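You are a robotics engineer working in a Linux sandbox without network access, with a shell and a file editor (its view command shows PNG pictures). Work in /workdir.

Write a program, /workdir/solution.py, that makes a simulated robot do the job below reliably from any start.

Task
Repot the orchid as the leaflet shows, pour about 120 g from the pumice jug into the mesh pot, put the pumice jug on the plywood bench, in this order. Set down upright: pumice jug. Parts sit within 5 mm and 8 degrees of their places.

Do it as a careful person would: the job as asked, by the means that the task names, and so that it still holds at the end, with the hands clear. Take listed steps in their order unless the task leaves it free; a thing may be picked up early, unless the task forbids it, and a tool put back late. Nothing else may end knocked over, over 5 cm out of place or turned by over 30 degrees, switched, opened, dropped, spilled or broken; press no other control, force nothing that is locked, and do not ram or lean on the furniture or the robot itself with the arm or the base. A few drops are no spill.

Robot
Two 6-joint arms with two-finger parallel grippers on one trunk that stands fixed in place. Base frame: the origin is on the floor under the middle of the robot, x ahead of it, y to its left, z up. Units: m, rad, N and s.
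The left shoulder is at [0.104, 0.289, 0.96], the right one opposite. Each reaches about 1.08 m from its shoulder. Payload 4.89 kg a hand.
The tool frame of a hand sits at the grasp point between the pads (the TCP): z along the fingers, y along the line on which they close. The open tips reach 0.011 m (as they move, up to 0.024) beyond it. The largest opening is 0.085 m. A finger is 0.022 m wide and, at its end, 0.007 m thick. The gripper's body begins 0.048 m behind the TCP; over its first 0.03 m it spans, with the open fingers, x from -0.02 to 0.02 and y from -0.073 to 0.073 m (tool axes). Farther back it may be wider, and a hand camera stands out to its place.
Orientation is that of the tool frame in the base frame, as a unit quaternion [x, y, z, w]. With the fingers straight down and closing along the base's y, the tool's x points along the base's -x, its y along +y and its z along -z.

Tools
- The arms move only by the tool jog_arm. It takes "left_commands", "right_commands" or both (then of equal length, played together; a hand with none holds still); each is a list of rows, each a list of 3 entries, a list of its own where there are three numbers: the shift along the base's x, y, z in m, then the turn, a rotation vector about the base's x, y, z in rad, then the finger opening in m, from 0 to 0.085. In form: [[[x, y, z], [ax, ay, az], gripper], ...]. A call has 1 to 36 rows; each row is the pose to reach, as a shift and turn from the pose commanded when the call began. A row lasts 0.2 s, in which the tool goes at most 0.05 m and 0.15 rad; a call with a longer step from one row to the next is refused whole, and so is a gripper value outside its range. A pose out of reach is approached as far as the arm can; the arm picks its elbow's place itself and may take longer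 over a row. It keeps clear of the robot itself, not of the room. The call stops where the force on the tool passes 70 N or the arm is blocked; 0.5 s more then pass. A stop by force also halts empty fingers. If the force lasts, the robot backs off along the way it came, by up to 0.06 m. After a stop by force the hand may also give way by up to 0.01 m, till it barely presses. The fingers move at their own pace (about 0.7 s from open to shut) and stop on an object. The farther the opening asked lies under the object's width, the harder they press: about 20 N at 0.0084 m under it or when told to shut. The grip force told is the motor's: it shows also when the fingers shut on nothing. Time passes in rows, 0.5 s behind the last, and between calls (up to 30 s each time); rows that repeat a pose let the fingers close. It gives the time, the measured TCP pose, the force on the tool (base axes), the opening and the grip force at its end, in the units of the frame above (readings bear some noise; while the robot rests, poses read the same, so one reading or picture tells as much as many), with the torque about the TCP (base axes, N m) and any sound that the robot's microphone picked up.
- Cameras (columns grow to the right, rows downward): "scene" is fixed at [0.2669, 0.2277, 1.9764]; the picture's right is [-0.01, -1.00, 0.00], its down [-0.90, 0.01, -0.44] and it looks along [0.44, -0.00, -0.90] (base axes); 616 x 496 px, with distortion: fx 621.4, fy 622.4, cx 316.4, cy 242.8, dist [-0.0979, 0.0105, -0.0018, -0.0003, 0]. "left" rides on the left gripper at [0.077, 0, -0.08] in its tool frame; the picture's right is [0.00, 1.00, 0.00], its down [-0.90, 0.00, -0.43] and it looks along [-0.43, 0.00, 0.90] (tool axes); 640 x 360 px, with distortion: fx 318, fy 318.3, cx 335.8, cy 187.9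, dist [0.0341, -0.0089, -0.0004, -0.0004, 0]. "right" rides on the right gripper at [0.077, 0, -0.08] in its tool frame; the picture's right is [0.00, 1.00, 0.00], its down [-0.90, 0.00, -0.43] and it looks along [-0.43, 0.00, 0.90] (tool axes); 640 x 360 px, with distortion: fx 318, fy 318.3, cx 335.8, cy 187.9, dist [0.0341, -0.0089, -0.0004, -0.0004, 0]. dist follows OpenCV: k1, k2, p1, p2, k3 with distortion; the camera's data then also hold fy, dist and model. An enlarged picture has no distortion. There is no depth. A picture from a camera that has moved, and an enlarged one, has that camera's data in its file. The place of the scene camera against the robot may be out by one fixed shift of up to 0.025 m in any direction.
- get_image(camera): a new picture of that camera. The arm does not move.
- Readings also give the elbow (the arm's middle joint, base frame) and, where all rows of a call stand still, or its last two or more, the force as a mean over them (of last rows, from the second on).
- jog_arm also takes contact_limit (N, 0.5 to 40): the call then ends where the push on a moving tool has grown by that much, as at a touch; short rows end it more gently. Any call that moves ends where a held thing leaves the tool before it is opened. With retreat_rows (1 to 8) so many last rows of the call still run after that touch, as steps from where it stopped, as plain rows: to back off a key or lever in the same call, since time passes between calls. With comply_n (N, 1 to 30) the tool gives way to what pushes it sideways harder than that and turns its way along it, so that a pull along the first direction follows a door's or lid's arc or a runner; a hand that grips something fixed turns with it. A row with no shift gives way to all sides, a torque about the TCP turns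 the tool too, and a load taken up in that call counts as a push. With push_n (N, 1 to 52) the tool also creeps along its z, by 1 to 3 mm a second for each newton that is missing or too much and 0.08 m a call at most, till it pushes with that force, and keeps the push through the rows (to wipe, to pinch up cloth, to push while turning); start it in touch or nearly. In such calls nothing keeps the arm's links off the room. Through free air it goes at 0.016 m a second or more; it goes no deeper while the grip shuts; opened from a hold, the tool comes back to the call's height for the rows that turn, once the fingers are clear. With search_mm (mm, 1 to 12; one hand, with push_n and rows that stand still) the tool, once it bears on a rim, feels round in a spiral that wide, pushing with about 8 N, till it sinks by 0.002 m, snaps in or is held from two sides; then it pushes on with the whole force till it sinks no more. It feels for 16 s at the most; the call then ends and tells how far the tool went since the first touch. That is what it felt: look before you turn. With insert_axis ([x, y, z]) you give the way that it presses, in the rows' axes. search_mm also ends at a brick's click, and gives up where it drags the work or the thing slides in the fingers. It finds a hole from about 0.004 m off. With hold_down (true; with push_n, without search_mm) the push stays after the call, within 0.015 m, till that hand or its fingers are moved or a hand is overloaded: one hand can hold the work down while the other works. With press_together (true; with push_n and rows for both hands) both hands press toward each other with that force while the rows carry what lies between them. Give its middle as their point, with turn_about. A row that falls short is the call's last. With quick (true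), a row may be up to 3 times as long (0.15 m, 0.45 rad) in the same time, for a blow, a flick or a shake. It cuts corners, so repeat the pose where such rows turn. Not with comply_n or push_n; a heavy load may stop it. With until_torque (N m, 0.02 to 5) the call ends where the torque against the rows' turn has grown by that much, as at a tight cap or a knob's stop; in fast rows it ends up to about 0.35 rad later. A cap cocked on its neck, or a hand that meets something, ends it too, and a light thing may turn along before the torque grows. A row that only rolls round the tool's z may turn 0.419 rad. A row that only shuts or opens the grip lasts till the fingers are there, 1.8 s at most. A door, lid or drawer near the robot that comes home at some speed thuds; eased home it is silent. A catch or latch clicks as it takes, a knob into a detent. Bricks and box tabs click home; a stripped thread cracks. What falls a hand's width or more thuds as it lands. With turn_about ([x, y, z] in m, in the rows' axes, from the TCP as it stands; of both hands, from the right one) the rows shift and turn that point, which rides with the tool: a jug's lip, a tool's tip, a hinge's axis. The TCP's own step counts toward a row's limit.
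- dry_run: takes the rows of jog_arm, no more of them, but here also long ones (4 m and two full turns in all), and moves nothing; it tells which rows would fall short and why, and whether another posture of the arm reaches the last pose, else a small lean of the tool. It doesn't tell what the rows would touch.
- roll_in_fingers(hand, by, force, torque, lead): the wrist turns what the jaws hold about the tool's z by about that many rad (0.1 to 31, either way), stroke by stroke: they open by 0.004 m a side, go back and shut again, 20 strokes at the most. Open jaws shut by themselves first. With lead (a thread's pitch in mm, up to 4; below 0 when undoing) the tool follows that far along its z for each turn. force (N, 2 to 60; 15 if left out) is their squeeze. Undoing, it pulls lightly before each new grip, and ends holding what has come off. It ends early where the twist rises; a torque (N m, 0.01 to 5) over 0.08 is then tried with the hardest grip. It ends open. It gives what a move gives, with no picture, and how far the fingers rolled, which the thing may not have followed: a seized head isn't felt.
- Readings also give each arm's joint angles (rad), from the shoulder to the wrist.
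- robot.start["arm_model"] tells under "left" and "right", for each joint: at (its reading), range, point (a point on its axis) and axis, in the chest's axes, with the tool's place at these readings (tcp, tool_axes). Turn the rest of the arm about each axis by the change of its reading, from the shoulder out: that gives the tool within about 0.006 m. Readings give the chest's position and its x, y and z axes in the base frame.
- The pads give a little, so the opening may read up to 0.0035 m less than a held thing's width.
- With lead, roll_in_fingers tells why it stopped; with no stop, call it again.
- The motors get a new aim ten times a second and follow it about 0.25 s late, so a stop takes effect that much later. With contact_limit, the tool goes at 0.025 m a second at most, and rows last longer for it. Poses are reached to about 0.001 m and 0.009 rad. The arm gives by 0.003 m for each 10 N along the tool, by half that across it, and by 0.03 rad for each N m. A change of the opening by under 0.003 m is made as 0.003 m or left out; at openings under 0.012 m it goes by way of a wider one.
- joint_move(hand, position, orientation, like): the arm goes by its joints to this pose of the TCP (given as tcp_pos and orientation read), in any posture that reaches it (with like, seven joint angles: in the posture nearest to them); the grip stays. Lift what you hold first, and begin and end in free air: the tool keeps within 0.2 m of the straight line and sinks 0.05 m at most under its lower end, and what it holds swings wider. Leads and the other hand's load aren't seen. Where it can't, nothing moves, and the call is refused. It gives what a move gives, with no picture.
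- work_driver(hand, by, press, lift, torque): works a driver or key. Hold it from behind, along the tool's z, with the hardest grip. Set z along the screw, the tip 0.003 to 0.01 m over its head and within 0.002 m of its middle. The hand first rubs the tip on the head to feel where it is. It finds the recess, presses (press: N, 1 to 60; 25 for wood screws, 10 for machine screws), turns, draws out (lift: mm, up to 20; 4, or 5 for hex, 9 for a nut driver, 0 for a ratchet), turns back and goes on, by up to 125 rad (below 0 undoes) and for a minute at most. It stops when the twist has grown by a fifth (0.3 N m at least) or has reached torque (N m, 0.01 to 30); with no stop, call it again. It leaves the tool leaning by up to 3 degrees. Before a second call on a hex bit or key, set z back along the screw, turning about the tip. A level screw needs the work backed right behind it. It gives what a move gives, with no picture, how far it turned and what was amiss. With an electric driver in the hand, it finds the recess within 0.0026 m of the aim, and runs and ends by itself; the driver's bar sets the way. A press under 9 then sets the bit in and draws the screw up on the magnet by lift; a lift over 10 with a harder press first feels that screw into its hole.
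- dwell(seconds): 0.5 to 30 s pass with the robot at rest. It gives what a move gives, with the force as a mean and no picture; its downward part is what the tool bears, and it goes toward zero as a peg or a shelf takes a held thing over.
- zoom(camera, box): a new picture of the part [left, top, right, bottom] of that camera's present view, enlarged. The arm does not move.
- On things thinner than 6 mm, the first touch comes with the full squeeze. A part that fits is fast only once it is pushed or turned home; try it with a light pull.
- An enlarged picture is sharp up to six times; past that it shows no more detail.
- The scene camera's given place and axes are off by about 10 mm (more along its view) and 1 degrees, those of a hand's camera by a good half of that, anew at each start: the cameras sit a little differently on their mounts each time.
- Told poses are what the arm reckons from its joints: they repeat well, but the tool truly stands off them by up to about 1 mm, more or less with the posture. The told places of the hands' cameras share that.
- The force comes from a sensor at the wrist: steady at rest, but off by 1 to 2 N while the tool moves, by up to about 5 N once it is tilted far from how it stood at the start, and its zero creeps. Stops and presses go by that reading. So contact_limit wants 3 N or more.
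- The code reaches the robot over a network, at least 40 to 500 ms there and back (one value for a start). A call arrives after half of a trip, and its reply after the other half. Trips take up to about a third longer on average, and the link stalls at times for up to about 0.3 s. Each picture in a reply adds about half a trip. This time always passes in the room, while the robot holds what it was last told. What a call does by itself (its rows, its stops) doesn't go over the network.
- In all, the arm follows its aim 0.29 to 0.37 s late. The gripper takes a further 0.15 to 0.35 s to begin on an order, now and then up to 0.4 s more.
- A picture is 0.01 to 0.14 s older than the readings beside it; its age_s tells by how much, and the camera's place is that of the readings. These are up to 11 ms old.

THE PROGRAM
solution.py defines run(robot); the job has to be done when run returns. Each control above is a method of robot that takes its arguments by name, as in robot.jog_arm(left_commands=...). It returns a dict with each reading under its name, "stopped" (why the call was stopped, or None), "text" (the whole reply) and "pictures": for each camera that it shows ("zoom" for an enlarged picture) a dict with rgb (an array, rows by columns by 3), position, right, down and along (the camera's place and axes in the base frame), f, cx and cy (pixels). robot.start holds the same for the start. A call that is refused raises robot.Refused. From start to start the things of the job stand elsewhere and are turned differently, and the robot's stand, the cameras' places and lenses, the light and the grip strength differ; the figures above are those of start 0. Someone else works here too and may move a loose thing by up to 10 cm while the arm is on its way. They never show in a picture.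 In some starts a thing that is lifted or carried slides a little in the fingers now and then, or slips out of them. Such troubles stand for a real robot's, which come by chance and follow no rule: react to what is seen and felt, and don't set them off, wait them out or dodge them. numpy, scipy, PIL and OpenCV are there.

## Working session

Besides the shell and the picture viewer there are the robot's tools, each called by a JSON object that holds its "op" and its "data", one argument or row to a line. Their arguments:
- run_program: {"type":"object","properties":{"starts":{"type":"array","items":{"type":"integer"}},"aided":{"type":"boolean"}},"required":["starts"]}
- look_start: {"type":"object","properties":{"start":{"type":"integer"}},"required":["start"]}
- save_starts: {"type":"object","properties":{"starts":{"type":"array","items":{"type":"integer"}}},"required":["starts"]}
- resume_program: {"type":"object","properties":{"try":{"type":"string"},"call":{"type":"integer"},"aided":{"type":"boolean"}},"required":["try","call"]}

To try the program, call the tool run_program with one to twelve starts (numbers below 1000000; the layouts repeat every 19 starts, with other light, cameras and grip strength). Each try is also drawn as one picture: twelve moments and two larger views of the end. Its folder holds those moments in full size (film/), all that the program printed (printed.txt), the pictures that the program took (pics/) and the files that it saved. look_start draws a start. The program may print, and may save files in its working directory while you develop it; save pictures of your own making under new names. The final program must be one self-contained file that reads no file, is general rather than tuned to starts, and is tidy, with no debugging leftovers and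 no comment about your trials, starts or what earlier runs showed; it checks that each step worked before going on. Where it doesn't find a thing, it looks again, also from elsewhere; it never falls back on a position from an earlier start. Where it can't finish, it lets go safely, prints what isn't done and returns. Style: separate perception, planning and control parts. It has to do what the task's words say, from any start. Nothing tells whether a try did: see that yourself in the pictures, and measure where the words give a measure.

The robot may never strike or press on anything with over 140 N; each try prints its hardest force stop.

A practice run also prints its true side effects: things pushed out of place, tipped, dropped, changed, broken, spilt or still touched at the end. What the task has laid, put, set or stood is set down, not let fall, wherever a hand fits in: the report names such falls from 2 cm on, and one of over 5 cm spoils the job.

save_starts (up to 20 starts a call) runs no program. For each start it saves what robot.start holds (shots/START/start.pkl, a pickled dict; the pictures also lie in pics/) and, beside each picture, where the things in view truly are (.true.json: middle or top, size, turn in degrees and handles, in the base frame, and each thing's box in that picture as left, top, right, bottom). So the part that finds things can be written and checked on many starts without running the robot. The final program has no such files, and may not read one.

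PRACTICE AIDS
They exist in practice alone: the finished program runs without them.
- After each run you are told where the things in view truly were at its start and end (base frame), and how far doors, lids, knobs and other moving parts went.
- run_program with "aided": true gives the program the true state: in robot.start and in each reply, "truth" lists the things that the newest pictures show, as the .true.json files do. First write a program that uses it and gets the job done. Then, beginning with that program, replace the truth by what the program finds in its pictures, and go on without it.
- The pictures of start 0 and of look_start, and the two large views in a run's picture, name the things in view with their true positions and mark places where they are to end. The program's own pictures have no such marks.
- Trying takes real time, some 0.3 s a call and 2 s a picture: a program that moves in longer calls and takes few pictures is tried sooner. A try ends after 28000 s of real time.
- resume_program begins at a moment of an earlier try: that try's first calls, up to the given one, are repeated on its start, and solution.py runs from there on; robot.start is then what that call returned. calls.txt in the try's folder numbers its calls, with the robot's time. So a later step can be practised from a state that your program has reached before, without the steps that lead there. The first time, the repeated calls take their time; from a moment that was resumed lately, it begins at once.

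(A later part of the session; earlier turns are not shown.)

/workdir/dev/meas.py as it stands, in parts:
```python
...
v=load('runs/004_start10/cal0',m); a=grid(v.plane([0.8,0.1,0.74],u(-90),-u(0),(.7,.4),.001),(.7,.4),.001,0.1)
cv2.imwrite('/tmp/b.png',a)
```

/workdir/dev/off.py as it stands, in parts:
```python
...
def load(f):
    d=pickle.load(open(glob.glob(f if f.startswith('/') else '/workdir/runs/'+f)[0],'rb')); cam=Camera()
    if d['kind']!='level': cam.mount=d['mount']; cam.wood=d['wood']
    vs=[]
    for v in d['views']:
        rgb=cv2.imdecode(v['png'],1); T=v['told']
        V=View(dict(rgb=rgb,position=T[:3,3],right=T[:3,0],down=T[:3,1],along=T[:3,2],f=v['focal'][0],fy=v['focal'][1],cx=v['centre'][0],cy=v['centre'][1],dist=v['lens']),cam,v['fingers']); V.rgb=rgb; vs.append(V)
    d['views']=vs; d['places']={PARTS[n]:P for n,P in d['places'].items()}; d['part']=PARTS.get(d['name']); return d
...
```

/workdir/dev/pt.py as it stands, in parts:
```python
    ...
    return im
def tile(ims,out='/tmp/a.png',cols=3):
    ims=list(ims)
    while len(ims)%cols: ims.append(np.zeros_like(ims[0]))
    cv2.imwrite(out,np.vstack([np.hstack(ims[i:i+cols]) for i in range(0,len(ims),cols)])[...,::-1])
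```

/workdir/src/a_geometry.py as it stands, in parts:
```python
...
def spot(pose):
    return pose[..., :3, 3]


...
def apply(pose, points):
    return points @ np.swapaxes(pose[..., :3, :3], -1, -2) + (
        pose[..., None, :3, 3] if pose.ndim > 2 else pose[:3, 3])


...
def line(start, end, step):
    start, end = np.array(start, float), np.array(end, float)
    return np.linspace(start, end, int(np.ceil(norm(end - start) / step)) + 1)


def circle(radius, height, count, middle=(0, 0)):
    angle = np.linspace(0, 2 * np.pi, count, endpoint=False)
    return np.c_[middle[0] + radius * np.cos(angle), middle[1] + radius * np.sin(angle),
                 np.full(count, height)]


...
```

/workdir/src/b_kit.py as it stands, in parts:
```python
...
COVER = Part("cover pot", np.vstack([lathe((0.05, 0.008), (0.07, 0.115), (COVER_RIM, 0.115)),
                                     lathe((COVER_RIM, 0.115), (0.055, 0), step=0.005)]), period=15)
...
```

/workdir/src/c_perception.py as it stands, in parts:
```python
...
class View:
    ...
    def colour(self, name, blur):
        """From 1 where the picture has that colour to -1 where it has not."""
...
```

{"op": "run_program", "data": {
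  "starts": [115,116,136,118,119,121,123],
  "aided": true
}}

```text
start 115: the program ran to its end; ended at 952 s after 322 calls; force stops 0; side effects: mb riser red tipped; mb riser red was pushed out of place; picture: runs/043_start115/film.png
truly, at the start (base frame, m): pot riser middle [0.619, 0.126, 0.75], turned -97.0 degrees; mesh pot middle [0.782, 0.061, 0.793], turned 93.0 degrees; air cone middle [0.621, 0.257, 0.764], turned -49.0 degrees; potbound orchid middle [0.742, 0.499, 0.869], turned -90.0 degrees; green cane middle [0.638, 0.448, 0.846], turned -90.0 degrees; water level gauge middle [0.635, 0.401, 0.791], turned -90.0 degrees; yellow name tag middle [0.636, 0.351, 0.791], turned -90.0 degrees; pumice jug middle [0.62, -0.018, 0.803], turned -82.0 degrees; plywood bench top [0.86, -0.079, 0.74], turned -90.0 degrees; green riser middle [0.65, -0.206, 0.807], turned -90.0 degrees; red riser middle [0.65, -0.154, 0.784], turned -90.0 degrees
truly, at the end (base frame, m): pot riser middle [0.78, 0.262, 0.758], turned -90.0 degrees; mesh pot middle [0.78, 0.26, 0.821], turned -90.0 degrees; air cone middle [0.781, 0.26, 0.796], turned -48.0 degrees; potbound orchid middle [0.782, 0.264, 0.902], turned -91.0 degrees; green cane middle [0.83, 0.261, 0.932], turned -67.0 degrees; water level gauge middle [0.759, 0.22, 0.877], turned -94.0 degrees; yellow name tag middle [0.759, 0.302, 0.887], turned -152.0 degrees; pumice jug middle [0.633, -0.017, 0.803], turned -78.0 degrees; plywood bench top [0.86, -0.079, 0.74], turned -90.0 degrees; yellow riser middle [0.65, -0.31, 0.792], turned -90.0 degrees; pressure gauge middle [0.65, -0.362, 0.771], turned -90.0 degrees; blue riser middle [0.65, -0.258, 0.799], turned -90.0 degrees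; green riser middle [0.65, -0.206, 0.807], turned -90.0 degrees
While pouring the pumice: the pumice jug does not go into its place.
While pouring the pumice: the pumice jug does not go into its place.
While pouring the pumice: the pumice jug does not go into its place.
While pouring the pumice: the pumice jug does not go into its place.
Not done: pouring the pumice, setting the jug down

start 116: the program ran to its end; ended at 546 s after 163 calls; force stops 0; side effects: none; picture: runs/043_start116/film.png
truly, at the start (base frame, m): pot riser middle [0.613, 0.027, 0.75], turned -88.0 degrees; mesh pot middle [0.849, -0.107, 0.793], turned -166.0 degrees; air cone middle [0.916, 0.288, 0.764], turned 63.0 degrees; potbound orchid middle [0.735, 0.388, 0.869], turned -103.0 degrees; green cane middle [0.638, 0.348, 0.846], turned -90.0 degrees; water level gauge middle [0.635, 0.301, 0.791], turned -90.0 degrees; yellow name tag middle [0.636, 0.251, 0.791], turned -90.0 degrees; pumice jug middle [0.636, -0.101, 0.803], turned 180.0 degrees; plywood bench top [0.86, -0.179, 0.74], turned -90.0 degrees
truly, at the end (base frame, m): pot riser middle [0.782, 0.16, 0.758], turned -90.0 degrees; mesh pot middle [0.78, 0.164, 0.821], turned -90.0 degrees; air cone middle [0.78, 0.165, 0.796], turned 54.0 degrees; potbound orchid middle [0.78, 0.168, 0.902], turned -91.0 degrees; green cane middle [0.827, 0.16, 0.932], turned -89.0 degrees; water level gauge middle [0.758, 0.123, 0.877], turned -92.0 degrees; yellow name tag middle [0.757, 0.206, 0.887], turned -152.0 degrees; pumice jug middle [0.636, -0.101, 0.803], turned 180.0 degrees; plywood bench top [0.86, -0.179, 0.74], turned -90.0 degrees; blue riser middle [0.65, -0.358, 0.799],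 turned -90.0 degrees; green riser middle [0.65, -0.306, 0.807], turned -90.0 degrees; red riser middle [0.65, -0.254, 0.784], turned -90.0 degrees
While pouring the pumice: there is no way to move the pumice jug.
While pouring the pumice: there is no way to move the pumice jug.
While pouring the pumice: there is no way to move the pumice jug.
While pouring the pumice: there is no way to move the pumice jug.
Not done: pouring the pumice, setting the jug down

start 136: the program ran to its end; ended at 1073 s after 331 calls; force stops 0; side effects: none; picture: runs/043_start136/film.png
truly, at the start (base frame, m): pot riser middle [0.538, 0.013, 0.75], turned 180.0 degrees; mesh pot middle [0.756, -0.029, 0.793], turned 69.0 degrees; air cone middle [0.592, 0.475, 0.764], turned -160.0 degrees; potbound orchid middle [0.728, 0.379, 0.869], turned -61.0 degrees; green cane middle [0.588, 0.349, 0.846], turned -90.0 degrees; water level gauge middle [0.585, 0.301, 0.791], turned -90.0 degrees; yellow name tag middle [0.586, 0.251, 0.791], turned -90.0 degrees; pumice jug middle [0.578, -0.152, 0.803], turned 20.0 degrees; plywood bench top [0.81, -0.179, 0.74], turned -90.0 degrees; green riser middle [0.6, -0.306, 0.807], turned -90.0 degrees; red riser middle [0.6, -0.254, 0.784], turned -90.0 degrees; blue riser middle [0.6, -0.358, 0.799], turned -90.0 degrees; yellow riser middle [0.6, -0.41, 0.792], turned -90.0 degrees
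truly, at the end (base frame, m): pot riser middle [0.73, 0.16, 0.758], turned 150.0 degrees; mesh pot middle [0.73, 0.163, 0.821], turned -90.0 degrees; potbound orchid middle [0.733, 0.166, 0.902], turned -93.0 degrees; green cane middle [0.779, 0.16, 0.932], turned -90.0 degrees; water level gauge middle [0.709, 0.122, 0.877], turned -94.0 degrees; yellow name tag middle [0.709, 0.204, 0.887], turned -152.0 degrees; pumice jug middle [0.547, -0.139, 0.803], turned 130.0 degrees; plywood bench top [0.81, -0.179, 0.74], turned -90.0 degrees; blue riser middle [0.6, -0.358, 0.799], turned -90.0 degrees; green riser middle [0.6, -0.306, 0.807], turned -90.0 degrees; red riser middle [0.6, -0.254, 0.784], turned -90.0 degrees
While pouring the pumice: there is no way to move the pumice jug.
Done; about 121 g were poured.

start 118: the program ran to its end; ended at 1028 s after 323 calls; force stops 0; side effects: none; picture: runs/043_start118/film.png
truly, at the start (base frame, m): pot riser middle [0.561, 0.068, 0.75], turned 163.0 degrees; mesh pot middle [0.761, 0.061, 0.793], turned -107.0 degrees; air cone middle [0.599, 0.194, 0.764], turned -157.0 degrees; potbound orchid middle [0.767, 0.494, 0.869], turned -96.0 degrees; green cane middle [0.588, 0.449, 0.846], turned -90.0 degrees; water level gauge middle [0.585, 0.401, 0.791], turned -90.0 degrees; yellow name tag middle [0.586, 0.351, 0.791], turned -90.0 degrees; pumice jug middle [0.575, -0.068, 0.803], turned 173.0 degrees; plywood bench top [0.81, -0.079, 0.74], turned -90.0 degrees; green riser middle [0.6, -0.206, 0.807], turned -90.0 degrees; glazed cover pot middle [0.73, 0.261, 0.798], turned -90.0 degrees; red riser middle [0.6, -0.154, 0.784], turned -90.0 degrees; blue riser middle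 [0.6, -0.258, 0.799], turned -90.0 degrees; outgrown clear pot middle [0.766, 0.49, 0.776], turned -96.0 degrees; yellow riser middle [0.6, -0.31, 0.792], turned -90.0 degrees
truly, at the end (base frame, m): pot riser middle [0.729, 0.262, 0.758], turned 150.0 degrees; mesh pot middle [0.73, 0.26, 0.821], turned -90.0 degrees; air cone middle [0.732, 0.259, 0.796], turned 174.0 degrees; potbound orchid middle [0.734, 0.263, 0.902], turned -93.0 degrees; green cane middle [0.777, 0.259, 0.932], turned -89.0 degrees; water level gauge middle [0.709, 0.219, 0.877], turned -89.0 degrees; yellow name tag middle [0.71, 0.301, 0.887], turned -152.0 degrees; pumice jug middle [0.591, -0.065, 0.803], turned 158.0 degrees; plywood bench top [0.81, -0.079, 0.74], turned -90.0 degrees; yellow riser middle [0.6, -0.31, 0.792], turned -90.0 degrees; pressure gauge middle [0.6, -0.362, 0.771], turned -90.0 degrees; blue riser middle [0.6, -0.258, 0.799], turned -90.0 degrees; nozzle strainer middle [0.6, -0.439, 0.759], turned -90.0 degrees; green riser middle [0.6, -0.206, 0.807], turned -90.0 degrees
While placing the name tag: the name tag is not in the hand.
Done; about 128 g were poured.

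start 119: the program ran to its end; ended at 742 s after 242 calls; force stops 0; side effects: none; picture: runs/043_start119/film.png
truly, at the start (base frame, m): pot riser middle [0.55, -0.034, 0.75], turned 100.0 degrees; mesh pot middle [0.784, -0.007, 0.793], turned -177.0 degrees; air cone middle [0.647, 0.148, 0.764], turned -56.0 degrees; potbound orchid middle [0.736, 0.34, 0.869], turned -72.0 degrees; green cane middle [0.638, 0.349, 0.846], turned -90.0 degrees; water level gauge middle [0.635, 0.301, 0.791], turned -90.0 degrees; yellow name tag middle [0.636, 0.251, 0.791], turned -90.0 degrees; pumice jug middle [0.735, -0.147, 0.803], turned 6.0 degrees; plywood bench top [0.86, -0.179, 0.74], turned -90.0 degrees; green riser middle [0.65, -0.306, 0.807], turned -90.0 degrees; red riser middle [0.65, -0.254, 0.784], turned -90.0 degrees; blue riser middle [0.65, -0.358, 0.799], turned -90.0 degrees
truly, at the end (base frame, m): pot riser middle [0.78, 0.162, 0.758], turned 90.0 degrees; mesh pot middle [0.779, 0.162, 0.821], turned -90.0 degrees; air cone middle [0.779, 0.163, 0.796], turned -81.0 degrees; potbound orchid middle [0.78, 0.167, 0.902], turned -90.0 degrees; green cane middle [0.827, 0.162, 0.932], turned -87.0 degrees; water level gauge middle [0.759, 0.122, 0.877], turned -74.0 degrees; yellow name tag middle [0.757, 0.204, 0.887], turned -152.0 degrees; pumice jug middle [0.581, -0.192, 0.803], turned 154.0 degrees; plywood bench top [0.86, -0.179, 0.74], turned -90.0 degrees; blue riser middle [0.65, -0.358, 0.799], turned -90.0 degrees; yellow riser middle [0.65, -0.41, 0.792], turned -90.0 degrees; green riser middle [0.65, -0.306, 0.807], turned -90.0 degrees; pressure gauge middle [0.65, -0.462, 0.771], turned -90.0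 degrees; red riser middle [0.65, -0.254, 0.784], turned -90.0 degrees
While pouring the pumice: there is no room to look into the jug.
While pouring the pumice: there is no room to look into the jug.
While pouring the pumice: there is no room to look into the jug.
While pouring the pumice: there is no room to look into the jug.
Not done: pouring the pumice, setting the jug down

start 121: the program ran to its end; ended at 820 s after 259 calls; force stops 0; side effects: none; picture: runs/043_start121/film.png
truly, at the start (base frame, m): pot riser middle [0.528, 0.074, 0.75], turned -95.0 degrees; mesh pot middle [0.685, -0.109, 0.793], turned -75.0 degrees; air cone middle [0.626, 0.027, 0.764], turned -89.0 degrees; potbound orchid middle [0.733, 0.371, 0.869], turned -122.0 degrees; green cane middle [0.538, 0.348, 0.846], turned -90.0 degrees; water level gauge middle [0.535, 0.301, 0.791], turned -90.0 degrees; yellow name tag middle [0.536, 0.251, 0.791], turned -90.0 degrees; pumice jug middle [0.454, -0.132, 0.803], turned -119.0 degrees; plywood bench top [0.76, -0.179, 0.74], turned -90.0 degrees; outgrown clear pot middle [0.731, 0.368, 0.776], turned -122.0 degrees; green riser middle [0.55, -0.306, 0.807], turned -90.0 degrees; red riser middle [0.55, -0.254, 0.784], turned -90.0 degrees; glazed cover pot middle [0.68, 0.161, 0.798], turned -90.0 degrees; blue riser middle [0.55, -0.358, 0.799], turned -90.0 degrees; yellow riser middle [0.55, -0.41, 0.792], turned -90.0 degrees
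truly, at the end (base frame, m): pot riser middle [0.68, 0.161, 0.758], turned -90.0 degrees; mesh pot middle [0.68, 0.161, 0.821], turned -89.0 degrees; air cone middle [0.679, 0.161, 0.796], turned -89.0 degrees; potbound orchid middle [0.68, 0.166, 0.902], turned -90.0 degrees; green cane middle [0.727, 0.161, 0.932], turned -85.0 degrees; water level gauge middle [0.658, 0.121, 0.877], turned -90.0 degrees; yellow name tag middle [0.657, 0.203, 0.887], turned -151.0 degrees; pumice jug middle [0.496, -0.103, 0.803], turned 128.0 degrees; plywood bench top [0.76, -0.179, 0.74], turned -90.0 degrees; blue riser middle [0.55, -0.358, 0.799], turned -90.0 degrees; yellow riser middle [0.55, -0.41, 0.792], turned -90.0 degrees; green riser middle [0.55, -0.306, 0.807], turned -90.0 degrees; pressure gauge middle [0.55, -0.462, 0.771], turned -90.0 degrees; red riser middle [0.55, -0.254, 0.784], turned -90.0 degrees
While pouring the pumice: there is no room to look into the jug.
While pouring the pumice: there is no room to look into the jug.
While pouring the pumice: there is no room to look into the jug.
While pouring the pumice: there is no room to look into the jug.
Not done: pouring the pumice, setting the jug down

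start 123: the program ran to its end; ended at 1002 s after 307 calls; force stops 0; side effects: none; picture: runs/043_start123/film.png
truly, at the start (base frame, m): pot riser middle [0.504, 0.096, 0.75], turned -126.0 degrees; mesh pot middle [0.7, -0.133, 0.793], turned 71.0 degrees; air cone middle [0.461, 0.234, 0.764], turned 88.0 degrees; potbound orchid middle [0.724, 0.372, 0.869], turned -97.0 degrees; green cane middle [0.538, 0.349, 0.846], turned -90.0 degrees; water level gauge middle [0.535, 0.301, 0.791], turned -90.0 degrees; yellow name tag middle [0.536, 0.251, 0.791], turned -90.0 degrees; pumice jug middle [0.511, -0.156, 0.803], turned 167.0 degrees; plywood bench top [0.76, -0.179, 0.74], turned -90.0 degrees; green riser middle [0.55, -0.306, 0.807], turned -90.0 degrees; red riser middle [0.55, -0.254, 0.784], turned -90.0 degrees
truly, at the end (base frame, m): pot riser middle [0.68, 0.163, 0.758], turned -150.0 degrees; mesh pot middle [0.68, 0.164, 0.821], turned -94.0 degrees; potbound orchid middle [0.684, 0.168, 0.902], turned -94.0 degrees; green cane middle [0.73, 0.159, 0.932], turned -93.0 degrees; water level gauge middle [0.656, 0.125, 0.877], turned -94.0 degrees; yellow name tag middle [0.662, 0.207, 0.887], turned -156.0 degrees; pumice jug middle [0.52, -0.114, 0.803], turned 131.0 degrees; plywood bench top [0.76, -0.179, 0.74], turned -90.0 degrees; blue riser middle [0.55, -0.358, 0.799], turned -90.0 degrees; yellow riser middle [0.55, -0.41, 0.792], turned -90.0 degrees; green riser middle [0.55, -0.306, 0.807], turned -90.0 degrees; red riser middle [0.55, -0.254, 0.784], turned -90.0 degrees; glazed cover pot middle [0.68, 0.162, 0.798], turned -90.0 degrees
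While placing the name tag: the arm did not get through (stopped in row 7 (left hand): the held thing left the tool; the commanded pose is now the measured one).
While pouring the pumice: there is no room to look into the jug.
Done; about 125 g were poured.
```

```bash
cd /workdir; for s in 115 116 119 121; do echo "=== $s"; grep -v TRUE runs/043_start$s/log.txt | awk '/look name tag/{n++} n>=2' | cut -c1-200 | head -40; done
```

```text
=== 115
  552 look name tag [758.5 303.9 842.2] yaw 117.2 tilt 1.6 su 0.91 0.65 SEAT [ 1.  -0.2  0.1] -0.6 True
  558 look pumice jug [618.2 0.6 740.0] yaw -81.4 tilt 0.0 su 0.78
  578   took pumice jug w 0.0053 F 37.6 tool [651.2 -23.5 887.3] yaw -126.4 tilt 179.1
  630   lowered pumice jug feels 13 [-0.2 -0.1 25.3]
  630 MISHAP the pumice jug does not go into its place | w 0.0043 [593.1 -134.5 893.0] yaw 111.9 tilt 178.3 None
  644   lowered pumice jug feels 2 [-0.2 -0.2  1.5]
  656 look pumice jug [619.9 0.3 740.3] yaw -77.0 tilt 0.0 su 0.81
  677   took pumice jug w 0.0053 F 37.3 tool [654.3 -21.0 888.0] yaw -122.2 tilt 179.3
  729   lowered pumice jug feels 13 [-0.6  0.2 25.1]
  729 MISHAP the pumice jug does not go into its place | w 0.0043 [592.7 -134.5 892.8] yaw 111.8 tilt 178.9 None
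  742   lowered pumice jug feels 2 [-0.  -0.1  1.5]
  755 look pumice jug [622.7 0.8 739.9] yaw -74.0 tilt 0.0 su 0.80
  775   took pumice jug w 0.0053 F 37.1 tool [657.4 -18.6 887.5] yaw -119.2 tilt 178.9
  828   lowered pumice jug feels 13 [ 0.1 -0.9 24.5]
  828 MISHAP the pumice jug does not go into its place | w 0.0053 [593.4 -135.0 892.2] yaw 111.8 tilt 178.7 None
  841   lowered pumice jug feels 2 [1.  0.2 1.7]
  853 look pumice jug [627.0 1.2 740.2] yaw -75.8 tilt 0.0 su 0.84
  873   took pumice jug w 0.0053 F 37.2 tool [661.4 -20.2 887.8] yaw -120.4 tilt 179.2
  926   lowered pumice jug feels 13 [-0.7  0.5 24.1]
  926 MISHAP the pumice jug does not go into its place | w 0.0053 [592.6 -133.3 891.8] yaw 112.0 tilt 178.7 None
  940   lowered pumice jug feels 2 [0.1 0.1 1. ]
=== 116
  522 look name tag [758.2 206.0 840.2] yaw 119.5 tilt 0.4 su 0.89 0.72 SEAT [-0.8 -0.5 -1.7] 1.6 True
  528 look pumice jug [654.2 -101.1 740.0] yaw 179.9 tilt 0.0 su 0.82
  528 MISHAP there is no way to move the pumice jug | w 0.0847 [608.3 -104.0 978.3] yaw 179.7 tilt 174.3 None
  532 look pumice jug [654.4 -101.0 739.7] yaw 179.8 tilt 0.0 su 0.81
  532 MISHAP there is no way to move the pumice jug | w 0.0847 [609.0 -101.3 978.4] yaw 179.7 tilt 174.3 None
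  536 look pumice jug [654.4 -100.9 739.6] yaw 179.8 tilt 0.0 su 0.81
  536 MISHAP there is no way to move the pumice jug | w 0.0847 [609.0 -101.2 978.4] yaw 179.7 tilt 174.3 None
  540 look pumice jug [654.4 -101.0 739.6] yaw 179.9 tilt 0.0 su 0.82
  540 MISHAP there is no way to move the pumice jug | w 0.0847 [609.0 -101.2 978.4] yaw 179.7 tilt 174.3 None
=== 119
  496 look name tag [759.6 204.1 841.3] yaw 118.9 tilt 0.8 su 0.94 0.63 SEAT [-1.6 -1.4  0.2] 0.9 True
  505 look pumice jug [717.1 -148.0 738.0] yaw 6.4 tilt 0.0 su 0.78
  525   took pumice jug w 0.0053 F 41.6 tool [742.4 -115.9 886.0] yaw 141.4 tilt 179.2
  570   lowered pumice jug feels 13 [-1.2  5.2  0.9]
  583 look pumice jug [604.2 -203.5 737.8] yaw 154.7 tilt 0.0 su 0.76
  601   took pumice jug w 0.0109 F 44.4 tool [538.4 -172.5 862.5] yaw -25.6 tilt 85.6
  601 MISHAP there is no room to look into the jug | w 0.0109 [538.4 -172.5 862.5] yaw -25.6 tilt 85.6 None
  607   lowered pumice jug feels 1 [-0.6  0.3 13.9]
  621 look pumice jug [598.3 -201.1 737.8] yaw 154.7 tilt 0.0 su 0.81
  639   took pumice jug w 0.0109 F 43.8 tool [533.8 -170.4 862.4] yaw -26.4 tilt 85.6
  639 MISHAP there is no room to look into the jug | w 0.0109 [533.8 -170.4 862.4] yaw -26.4 tilt 85.6 None
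  648   lowered pumice jug feels 2 [ 0.6 -0.2 -0.5]
  662 look pumice jug [598.6 -200.6 737.7] yaw 154.5 tilt 0.0 su 0.77
  680   took pumice jug w 0.0109 F 43.2 tool [533.7 -169.5 862.6] yaw -24.9 tilt 85.4
  680 MISHAP there is no room to look into the jug | w 0.0109 [533.7 -169.5 862.6] yaw -24.9 tilt 85.4 None
  689   lowered pumice jug feels 2 [0.1 0.3 0.3]
  703 look pumice jug [598.8 -199.8 737.5] yaw 154.5 tilt 0.0 su 0.77
  720   took pumice jug w 0.0109 F 44.3 tool [533.6 -169.3 862.4] yaw -26.8 tilt 85.3
  720 MISHAP there is no room to look into the jug | w 0.0109 [533.6 -169.3 862.4] yaw -26.8 tilt 85.3 None
  730   lowered pumice jug feels 2 [ 0.  -0.1 -0.4]
=== 121
  493 look name tag [656.2 203.9 842.0] yaw 119.3 tilt 0.3 su 0.97 0.73 SEAT [1.2 0.5 0.2] 0.8 True
  498 look pumice jug [463.6 -115.7 739.7] yaw -118.9 tilt 0.0 su 0.86
  516   took pumice jug w 0.0053 F 20.7 tool [474.4 -154.7 887.2] yaw -163.9 tilt 179.0
  527   lowered pumice jug feels 2 [-0.4  0.1  0.1]
  540 look pumice jug [508.3 -116.0 739.5] yaw 128.8 tilt 0.0 su 0.82
  556   took pumice jug w 0.0108 F 21.7 tool [463.8 -59.8 868.4] yaw 128.4 tilt 105.2
  556 MISHAP there is no room to look into the jug | w 0.0108 [463.8 -59.8 868.4] yaw 128.4 tilt 105.2 None
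  566   lowered pumice jug feels 2 [ 0.2  0.2 -0.3]
  579 look pumice jug [509.4 -116.0 739.7] yaw 128.7 tilt 0.0 su 0.84
  600   took pumice jug w 0.0053 F 20.3 tool [468.7 -111.2 887.7] yaw 83.7 tilt 179.2
  607   lowered pumice jug feels 2 [-0.2 -0.3  1.3]
  619 look pumice jug [508.6 -117.1 739.5] yaw 128.7 tilt 0.0 su 0.82
  628 near pumice jug [508.1 -117.4 739.9] yaw 129.0 tilt 0.0 0.55
  636   took pumice jug w 0.0108 F 21.2 tool [463.7 -61.0 868.1] yaw 128.8 tilt 105.2
  636 MISHAP there is no room to look into the jug | w 0.0108 [463.7 -61.0 868.1] yaw 128.8 tilt 105.2 None
  645   lowered pumice jug feels 2 [0.3 0.6 0.1]
  658 look pumice jug [508.5 -116.6 739.5] yaw 128.0 tilt 0.0 su 0.81
  680   took pumice jug w 0.0053 F 20.4 tool [468.0 -111.6 887.5] yaw 83.1 tilt 178.9
  687   lowered pumice jug feels 2 [-0.7  0.1  0.3]
  700 look pumice jug [508.4 -117.3 739.6] yaw 129.1 tilt 0.0 su 0.81
  716   took pumice jug w 0.0108 F 21.5 tool [463.4 -61.4 868.3] yaw 128.5 tilt 105.2
  716 MISHAP there is no room to look into the jug | w 0.0108 [463.4 -61.4 868.3] yaw 128.5 tilt 105.2 None
  725   lowered pumice jug feels 2 [ 0.7  0.2 -0.6]
  738 look pumice jug [508.5 -116.8 739.7] yaw 128.7 tilt 0.0 su 0.81
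  759   took pumice jug w 0.0053 F 20.4 tool [467.9 -112.2 887.1] yaw 83.8 tilt 179.0
  766   lowered pumice jug feels 2 [-0.2 -0.7  1. ]
  778 look pumice jug [508.0 -118.3 739.6] yaw 128.1 tilt 0.0 su 0.80
  787 near pumice jug [508.1 -119.0 739.9] yaw 125.3 tilt 0.0 0.54
  795   took pumice jug w 0.0108 F 22.1 tool [464.4 -62.1 868.7] yaw 129.0 tilt 105.0
  795 MISHAP there is no room to look into the jug | w 0.0108 [464.4 -62.1 868.7] yaw 129.0 tilt 105.0 None
  804   lowered pumice jug feels 2 [-0.1  0.2 -0. ]
```

View /workdir/runs/043_start115/film.png

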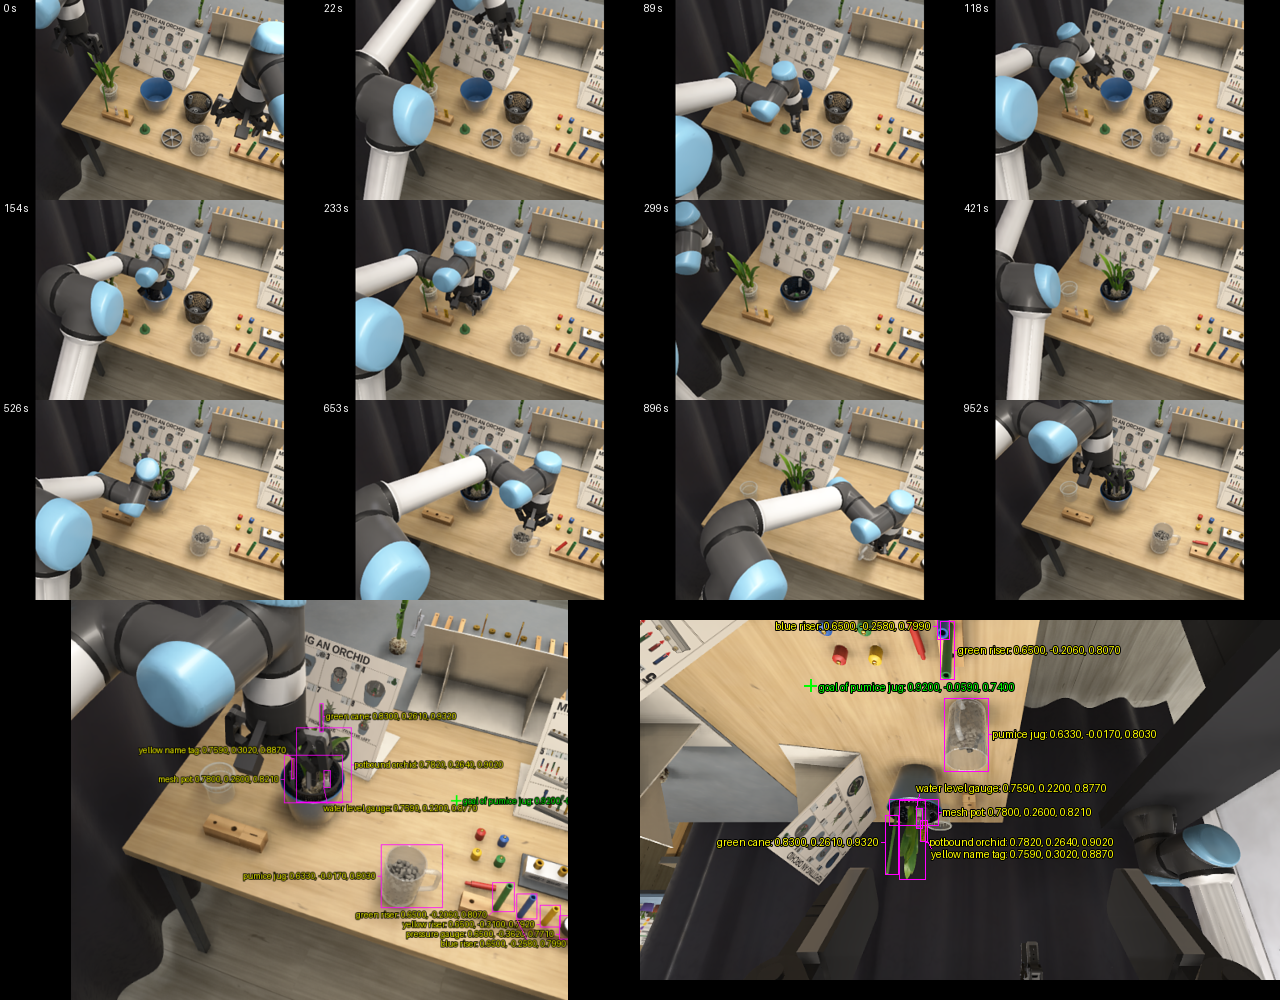

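```bash
cd /workdir; cat dev/off.py; cat dev/t_plan.py; echo ------; cat dev/t_pour.py; ls runs/043_start115 | head -20; ls shots; nproc
```

```text
import sys,glob,pickle,os,time
os.environ['OMP_NUM_THREADS']='1'
src=''.join(open(f).read() for f in sorted(glob.glob('/workdir/src/[a-f]_*.py')))
import types
mod=types.ModuleType('sol'); sys.modules['sol']=mod; exec(compile(src,'sol','exec'),mod.__dict__); mod.log=lambda *a:None
globals().update({k:v for k,v in mod.__dict__.items() if not k.startswith('__')})
np.set_printoptions(precision=1,suppress=True,linewidth=200)
PARTS={p.name:p for p in (COVER,OLD_POT,HOLDER,RISER,MESH,CONE,ORCHID,CANE,GAUGE,TAG,JUG)}
def load(f):
    d=pickle.load(open(glob.glob(f if f.startswith('/') else '/workdir/runs/'+f)[0],'rb')); cam=Camera()
    if d['kind']!='level': cam.mount=d['mount']; cam.wood=d['wood']
    vs=[]
    for v in d['views']:
        rgb=cv2.imdecode(v['png'],1); T=v['told']
        V=View(dict(rgb=rgb,position=T[:3,3],right=T[:3,0],down=T[:3,1],along=T[:3,2],f=v['focal'][0],fy=v['focal'][1],cx=v['centre'][0],cy=v['centre'][1],dist=v['lens']),cam,v['fingers']); V.rgb=rgb; vs.append(V)
    d['views']=vs; d['places']={PARTS[n]:P for n,P in d['places'].items()}; d['part']=PARTS.get(d['name']); return d
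def draw(view,items,k=1):
    im=cv2.resize(view.rgb[...,::-1],None,fx=k,fy=k,interpolation=cv2.INTER_CUBIC).copy()
    for looks,P,col in items:
        for x,y in view.project(outline(looks,P[None],view)[0][:,0]): cv2.circle(im,(int((x+.5)*k),int((y+.5)*k)),1,col,-1)
    return im
def fmt(P): return f"[{P[0,3]*1000:.1f} {P[1,3]*1000:.1f} {P[2,3]*1000:.1f}] yaw {yaw_of(P):.1f} tilt {tilt_of(P):.1f}"
exec(''.join(open(f'/workdir/{f}.py').read() for f in ('src/a_geometry','src/b_kit','src/d_planning','dev/world0')))
for s in map(int,sys.argv[1:]):
    st=pickle.load(open(f'/workdir/shots/{s}/start.pkl','rb')); K=Kinematics(st,'left'); T=layout(s)
    if len([n for n in TRUTH.values() if n in T])<8: print(s,'missing',[n for n in TRUTH.values() if n not in T]); continue
    W,bench,cl=true_world(T); C=W[COVER]; M=C@at(0.028*Z); print('start',s,spot(C))
    for part,goals in ((RISER,[C@at(0.008*Z,90)]),(MESH,[M]),(CONE,[M@at(0.004*Z,-62)]),(ORCHID,[M@at(0.004*Z,-90)]),(CANE,[M@CANE_TUBE@at(0.052*Z)]),(GAUGE,[M@GAUGE_TUBE@at(0.057*Z)]),(TAG,[M@TAG_SLOT@at(0.067*Z)])):
        t=time.time(); sp=Space(K,bench,[cl]+[apply(P,p.surface) for p,P in W.items() if p is not part])
        pl=next(plan_transfers(sp,part,W[part],[(g,0) for g in goals],part.grasps,part.lift,part.entry),None); t1=time.time()-t
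        if pl is None: print('  ',part.name,'NO PLAN'); W[part]=goals[0]; continue
        r=sp.route(pl.lift[-1],pl.entry[0],part.held[1],load_points(part,pl.held),spot(pl.held))
        print('  ',part.name,'tool yaw/tilt %.0f/%.0f -> %.0f/%.0f'%(yaw_of(pl.lift[0]@DOWN),180-tilt_of(pl.lift[0]),yaw_of(pl.entry[-1]@DOWN),180-tilt_of(pl.entry[-1])),'gaps %.1f %.1f'%(sp.clearance(pl.approach,part.opening).min()*1000,sp.clearance(pl.retreat,part.release).min()*1000),'route',None if r is None else (len(r),round(r[:,2,3].max(),3)),'%.1fs %.1fs'%(t1,time.time()-t-t1))
        W[part]=pl.goal
------
exec(''.join(open(f'/workdir/{f}.py').read() for f in ('src/a_geometry','src/b_kit','src/d_planning','dev/world0')))
for s in map(int,sys.argv[1:]):
    st=pickle.load(open(f'/workdir/shots/{s}/start.pkl','rb')); K=Kinematics(st,'left'); T=layout(s)
    W,bench,cl=true_world(T)
    for p,(h,P) in SEATS.items(): W[p]=W[h]@P
    sp=Space(K,bench,[cl]+[apply(P,p.surface) for p,P in W.items() if p is not JUG])
    G=pouring_grasps(sp,W[MESH]); dips=[round(tilt_of(g.tool)-90) for g in G]
    t=time.time(); S=jug_stations(sp,W[JUG],G); t1=time.time()-t
    pl=next(plan_transfers(sp,JUG,W[JUG],S[:8],JUG.grasps,JUG.lift,JUG.entry),None)
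    print(s,'front %.3f'%bench[0],'jug',spot(W[JUG])[:2],round(yaw_of(W[JUG])),'dips',dips,np.array([g.cost for g in G]).round(1),'direct %.1f'%plan_end(sp,JUG_BY_HANDLE,G,W[JUG],0.03,0.04)[0].min(),len(S),'%.1f'%S[0][1] if S else '',pl and (spot(pl.goal)[:2],round(yaw_of(pl.goal)),round(180-tilt_of(pl.lift[0]))),'%.1fs %.1fs'%(t1,time.time()-t-t1))
calls.txt
d001_survey_all.pkl
d002_calib_all.pkl
d003_align_cover.pkl
d004_look_riser.pkl
d005_near_riser.pkl
d006_carried_riser.pkl
d007_look_riser.pkl
d008_look_meshpot.pkl
d009_near_meshpot.pkl
d010_carried_meshpot.pkl
d011_look_meshpot.pkl
d012_look_aircone.pkl
d013_near_aircone.pkl
d014_carried_aircone.pkl
d015_look_aircone.pkl
d016_look_orchid.pkl
d017_near_orchid.pkl
d018_carried_orchid.pkl
d019_look_orchid.pkl
0
1
10
11
12
13
14
15
16
17
18
2
3
4
5
6
7
8
9
2
```

```bash
cd /workdir/dev; cat > t1.py <<'E'
from off import *
ims=[]
for s in (115,116,136,118,119,121):
    d=load(f'043_start{s}/d002_calib*'); C=spot(d['places'][COVER]); cl=d['clutter']
    im=np.full((400,520,3),255,np.uint8)
    px=lambda p:(int((0.7-p[1])*400),int((1.3-p[0])*400))
    for p in sorted(cl,key=lambda p:p[2]):
        h=min(1,(p[2]-C[2])/0.25); x,y=px(p); cv2.rectangle(im,(x-2,y-2),(x+2,y+2),(int(255*(1-h)),0,int(255*h)),-1)
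    for part,P in d['places'].items():
        for p in apply(P,part.surface[::15]): cv2.circle(im,px(p),1,(0,160,0),-1)
    for k in range(5): cv2.circle(im,px(C+(-0.13,-0.415-0.052*k,0)),3,(0,0,0),-1)
    e=d['edges']; cv2.line(im,px((e[0],0.7)),px((e[0],-0.6)),(0,0,0)); cv2.putText(im,str(s),(5,20),0,0.7,(0,0,0))
    ims.append(im)
cv2.imwrite('/tmp/a.png',np.vstack([np.hstack(ims[:3]),np.hstack(ims[3:])]))
d=load('043_start115/d001*'); cv2.imwrite('/tmp/b.png',np.vstack([np.hstack([v.rgb[...,::-1] for v in d['views'][i:i+2]]) for i in (0,2,4)]))
E
python3 t1.py
```

```text
(no output)
```

View /tmp/a.png

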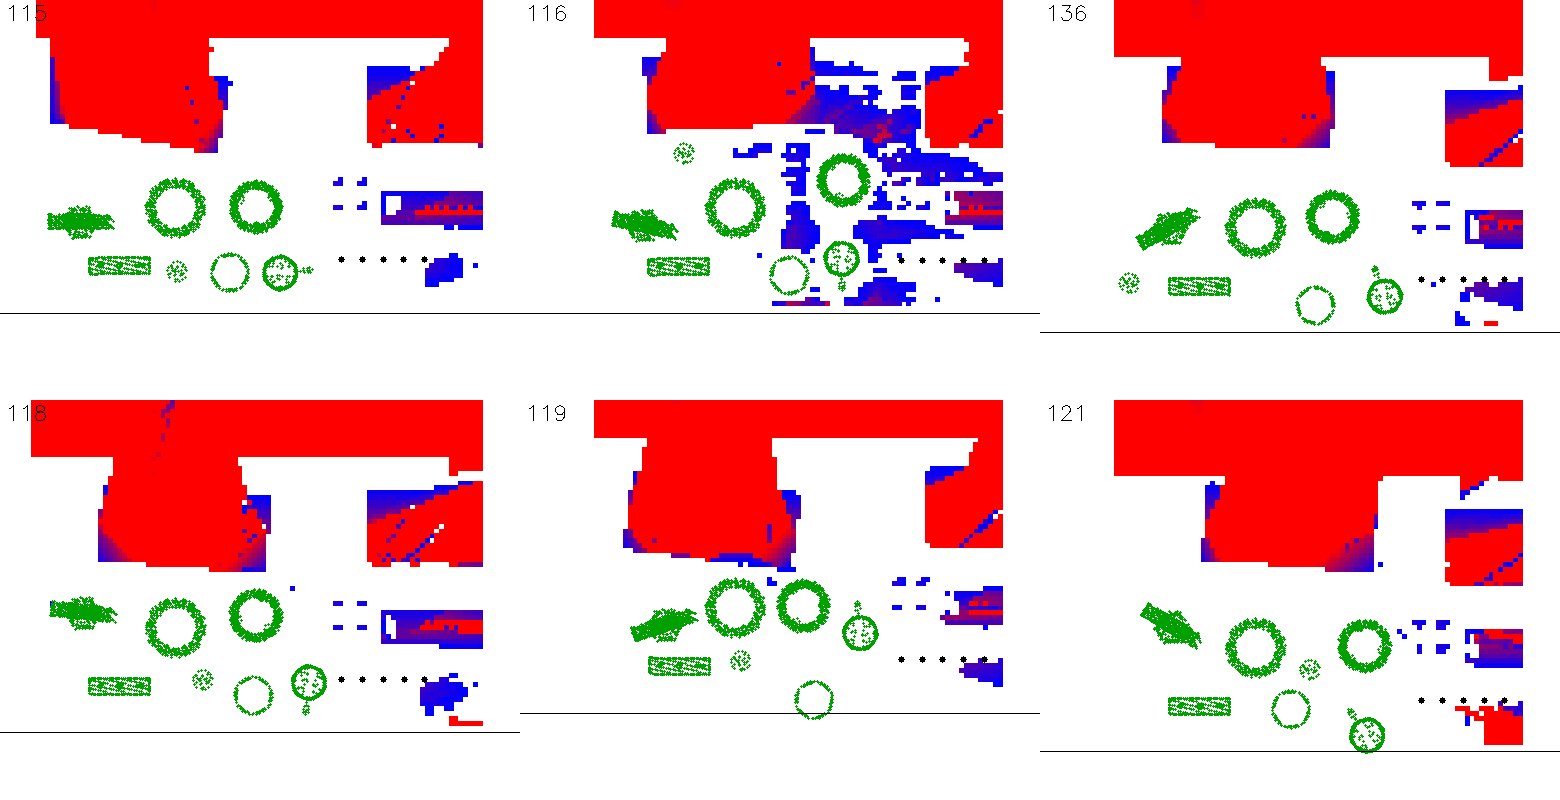

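View /tmp/b.png

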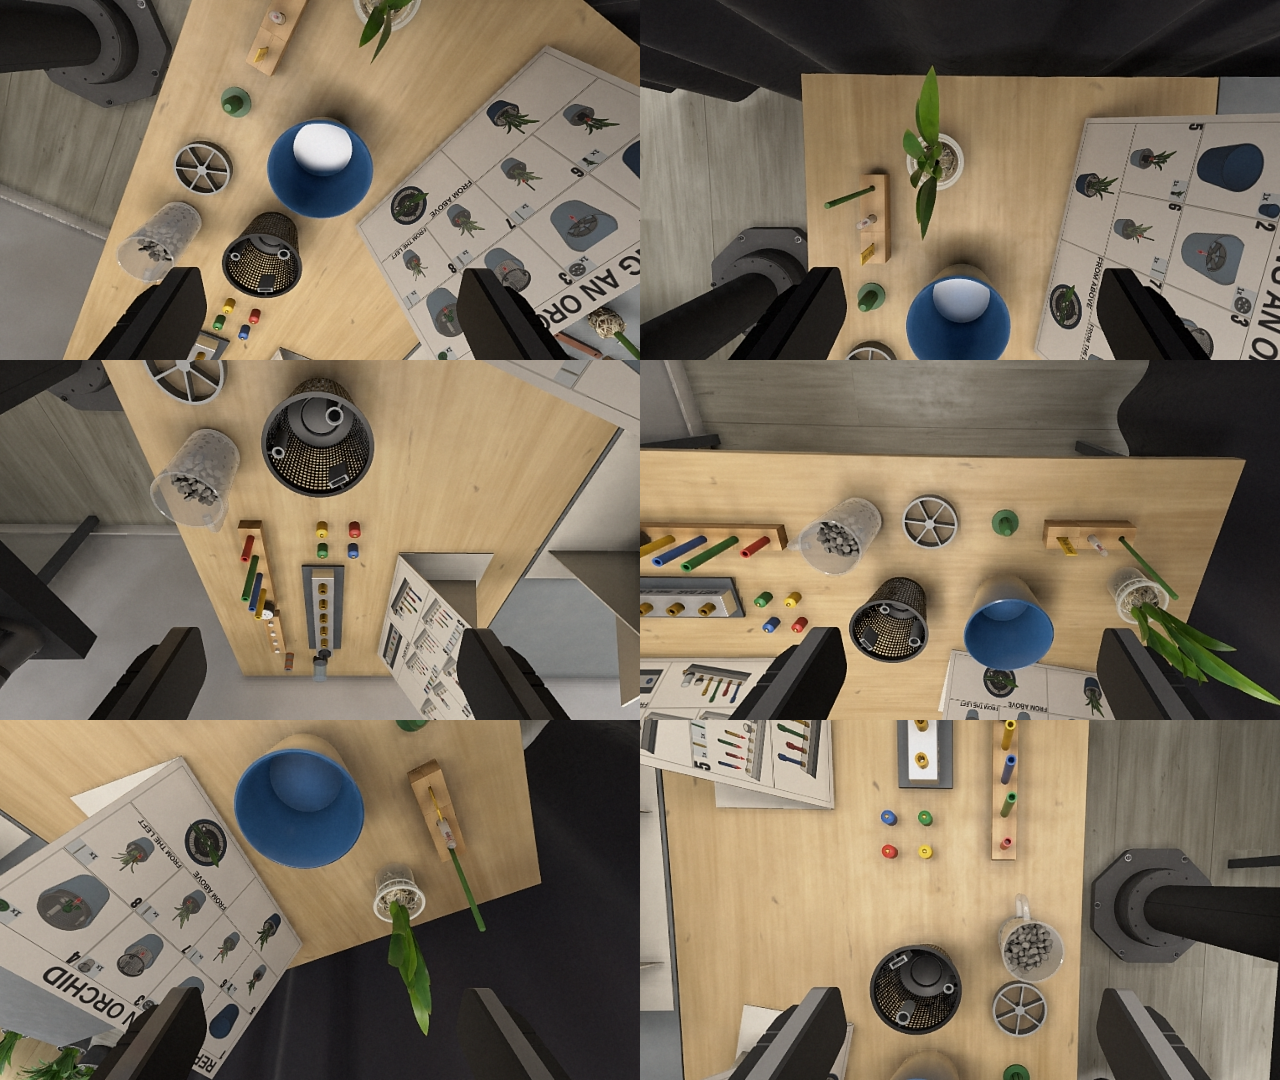

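```bash
cd /workdir/dev; cat > t1.py <<'E'
from off import *
d=load('043_start116/d001*'); w=load('043_start116/d002*')['wood']; print(np.exp(w))
ims=[]
for v in d['views']:
    v.camera.wood=w; im=v.rgb[...,::-1].copy(); m=v.colour('wood',1.0)>0.3
    im2=im.copy(); im2[m]=(0,200,0); ims.append(np.hstack([im,im2]))
cv2.imwrite('/tmp/b.png',np.vstack([ims[2],ims[3],ims[5]]))
for f in sorted(glob.glob('/workdir/runs/*/d002_calib*')): 
    d=pickle.load(open(f,'rb')); print(f.split('/')[3],np.exp(d['wood'])-8,len(d.get('clutter',[])))
E
python3 t1.py
```

```text
[200. 175. 129.]Traceback (most recent call last):
  File "/workdir/dev/t1.py", line 9, in <module>
    d=pickle.load(open(f,'rb')); print(f.split('/')[3],np.exp(d['wood'])-8,len(d.get('clutter',[])))
                                                              ~^^^^^^^^
KeyError: 'wood'
```

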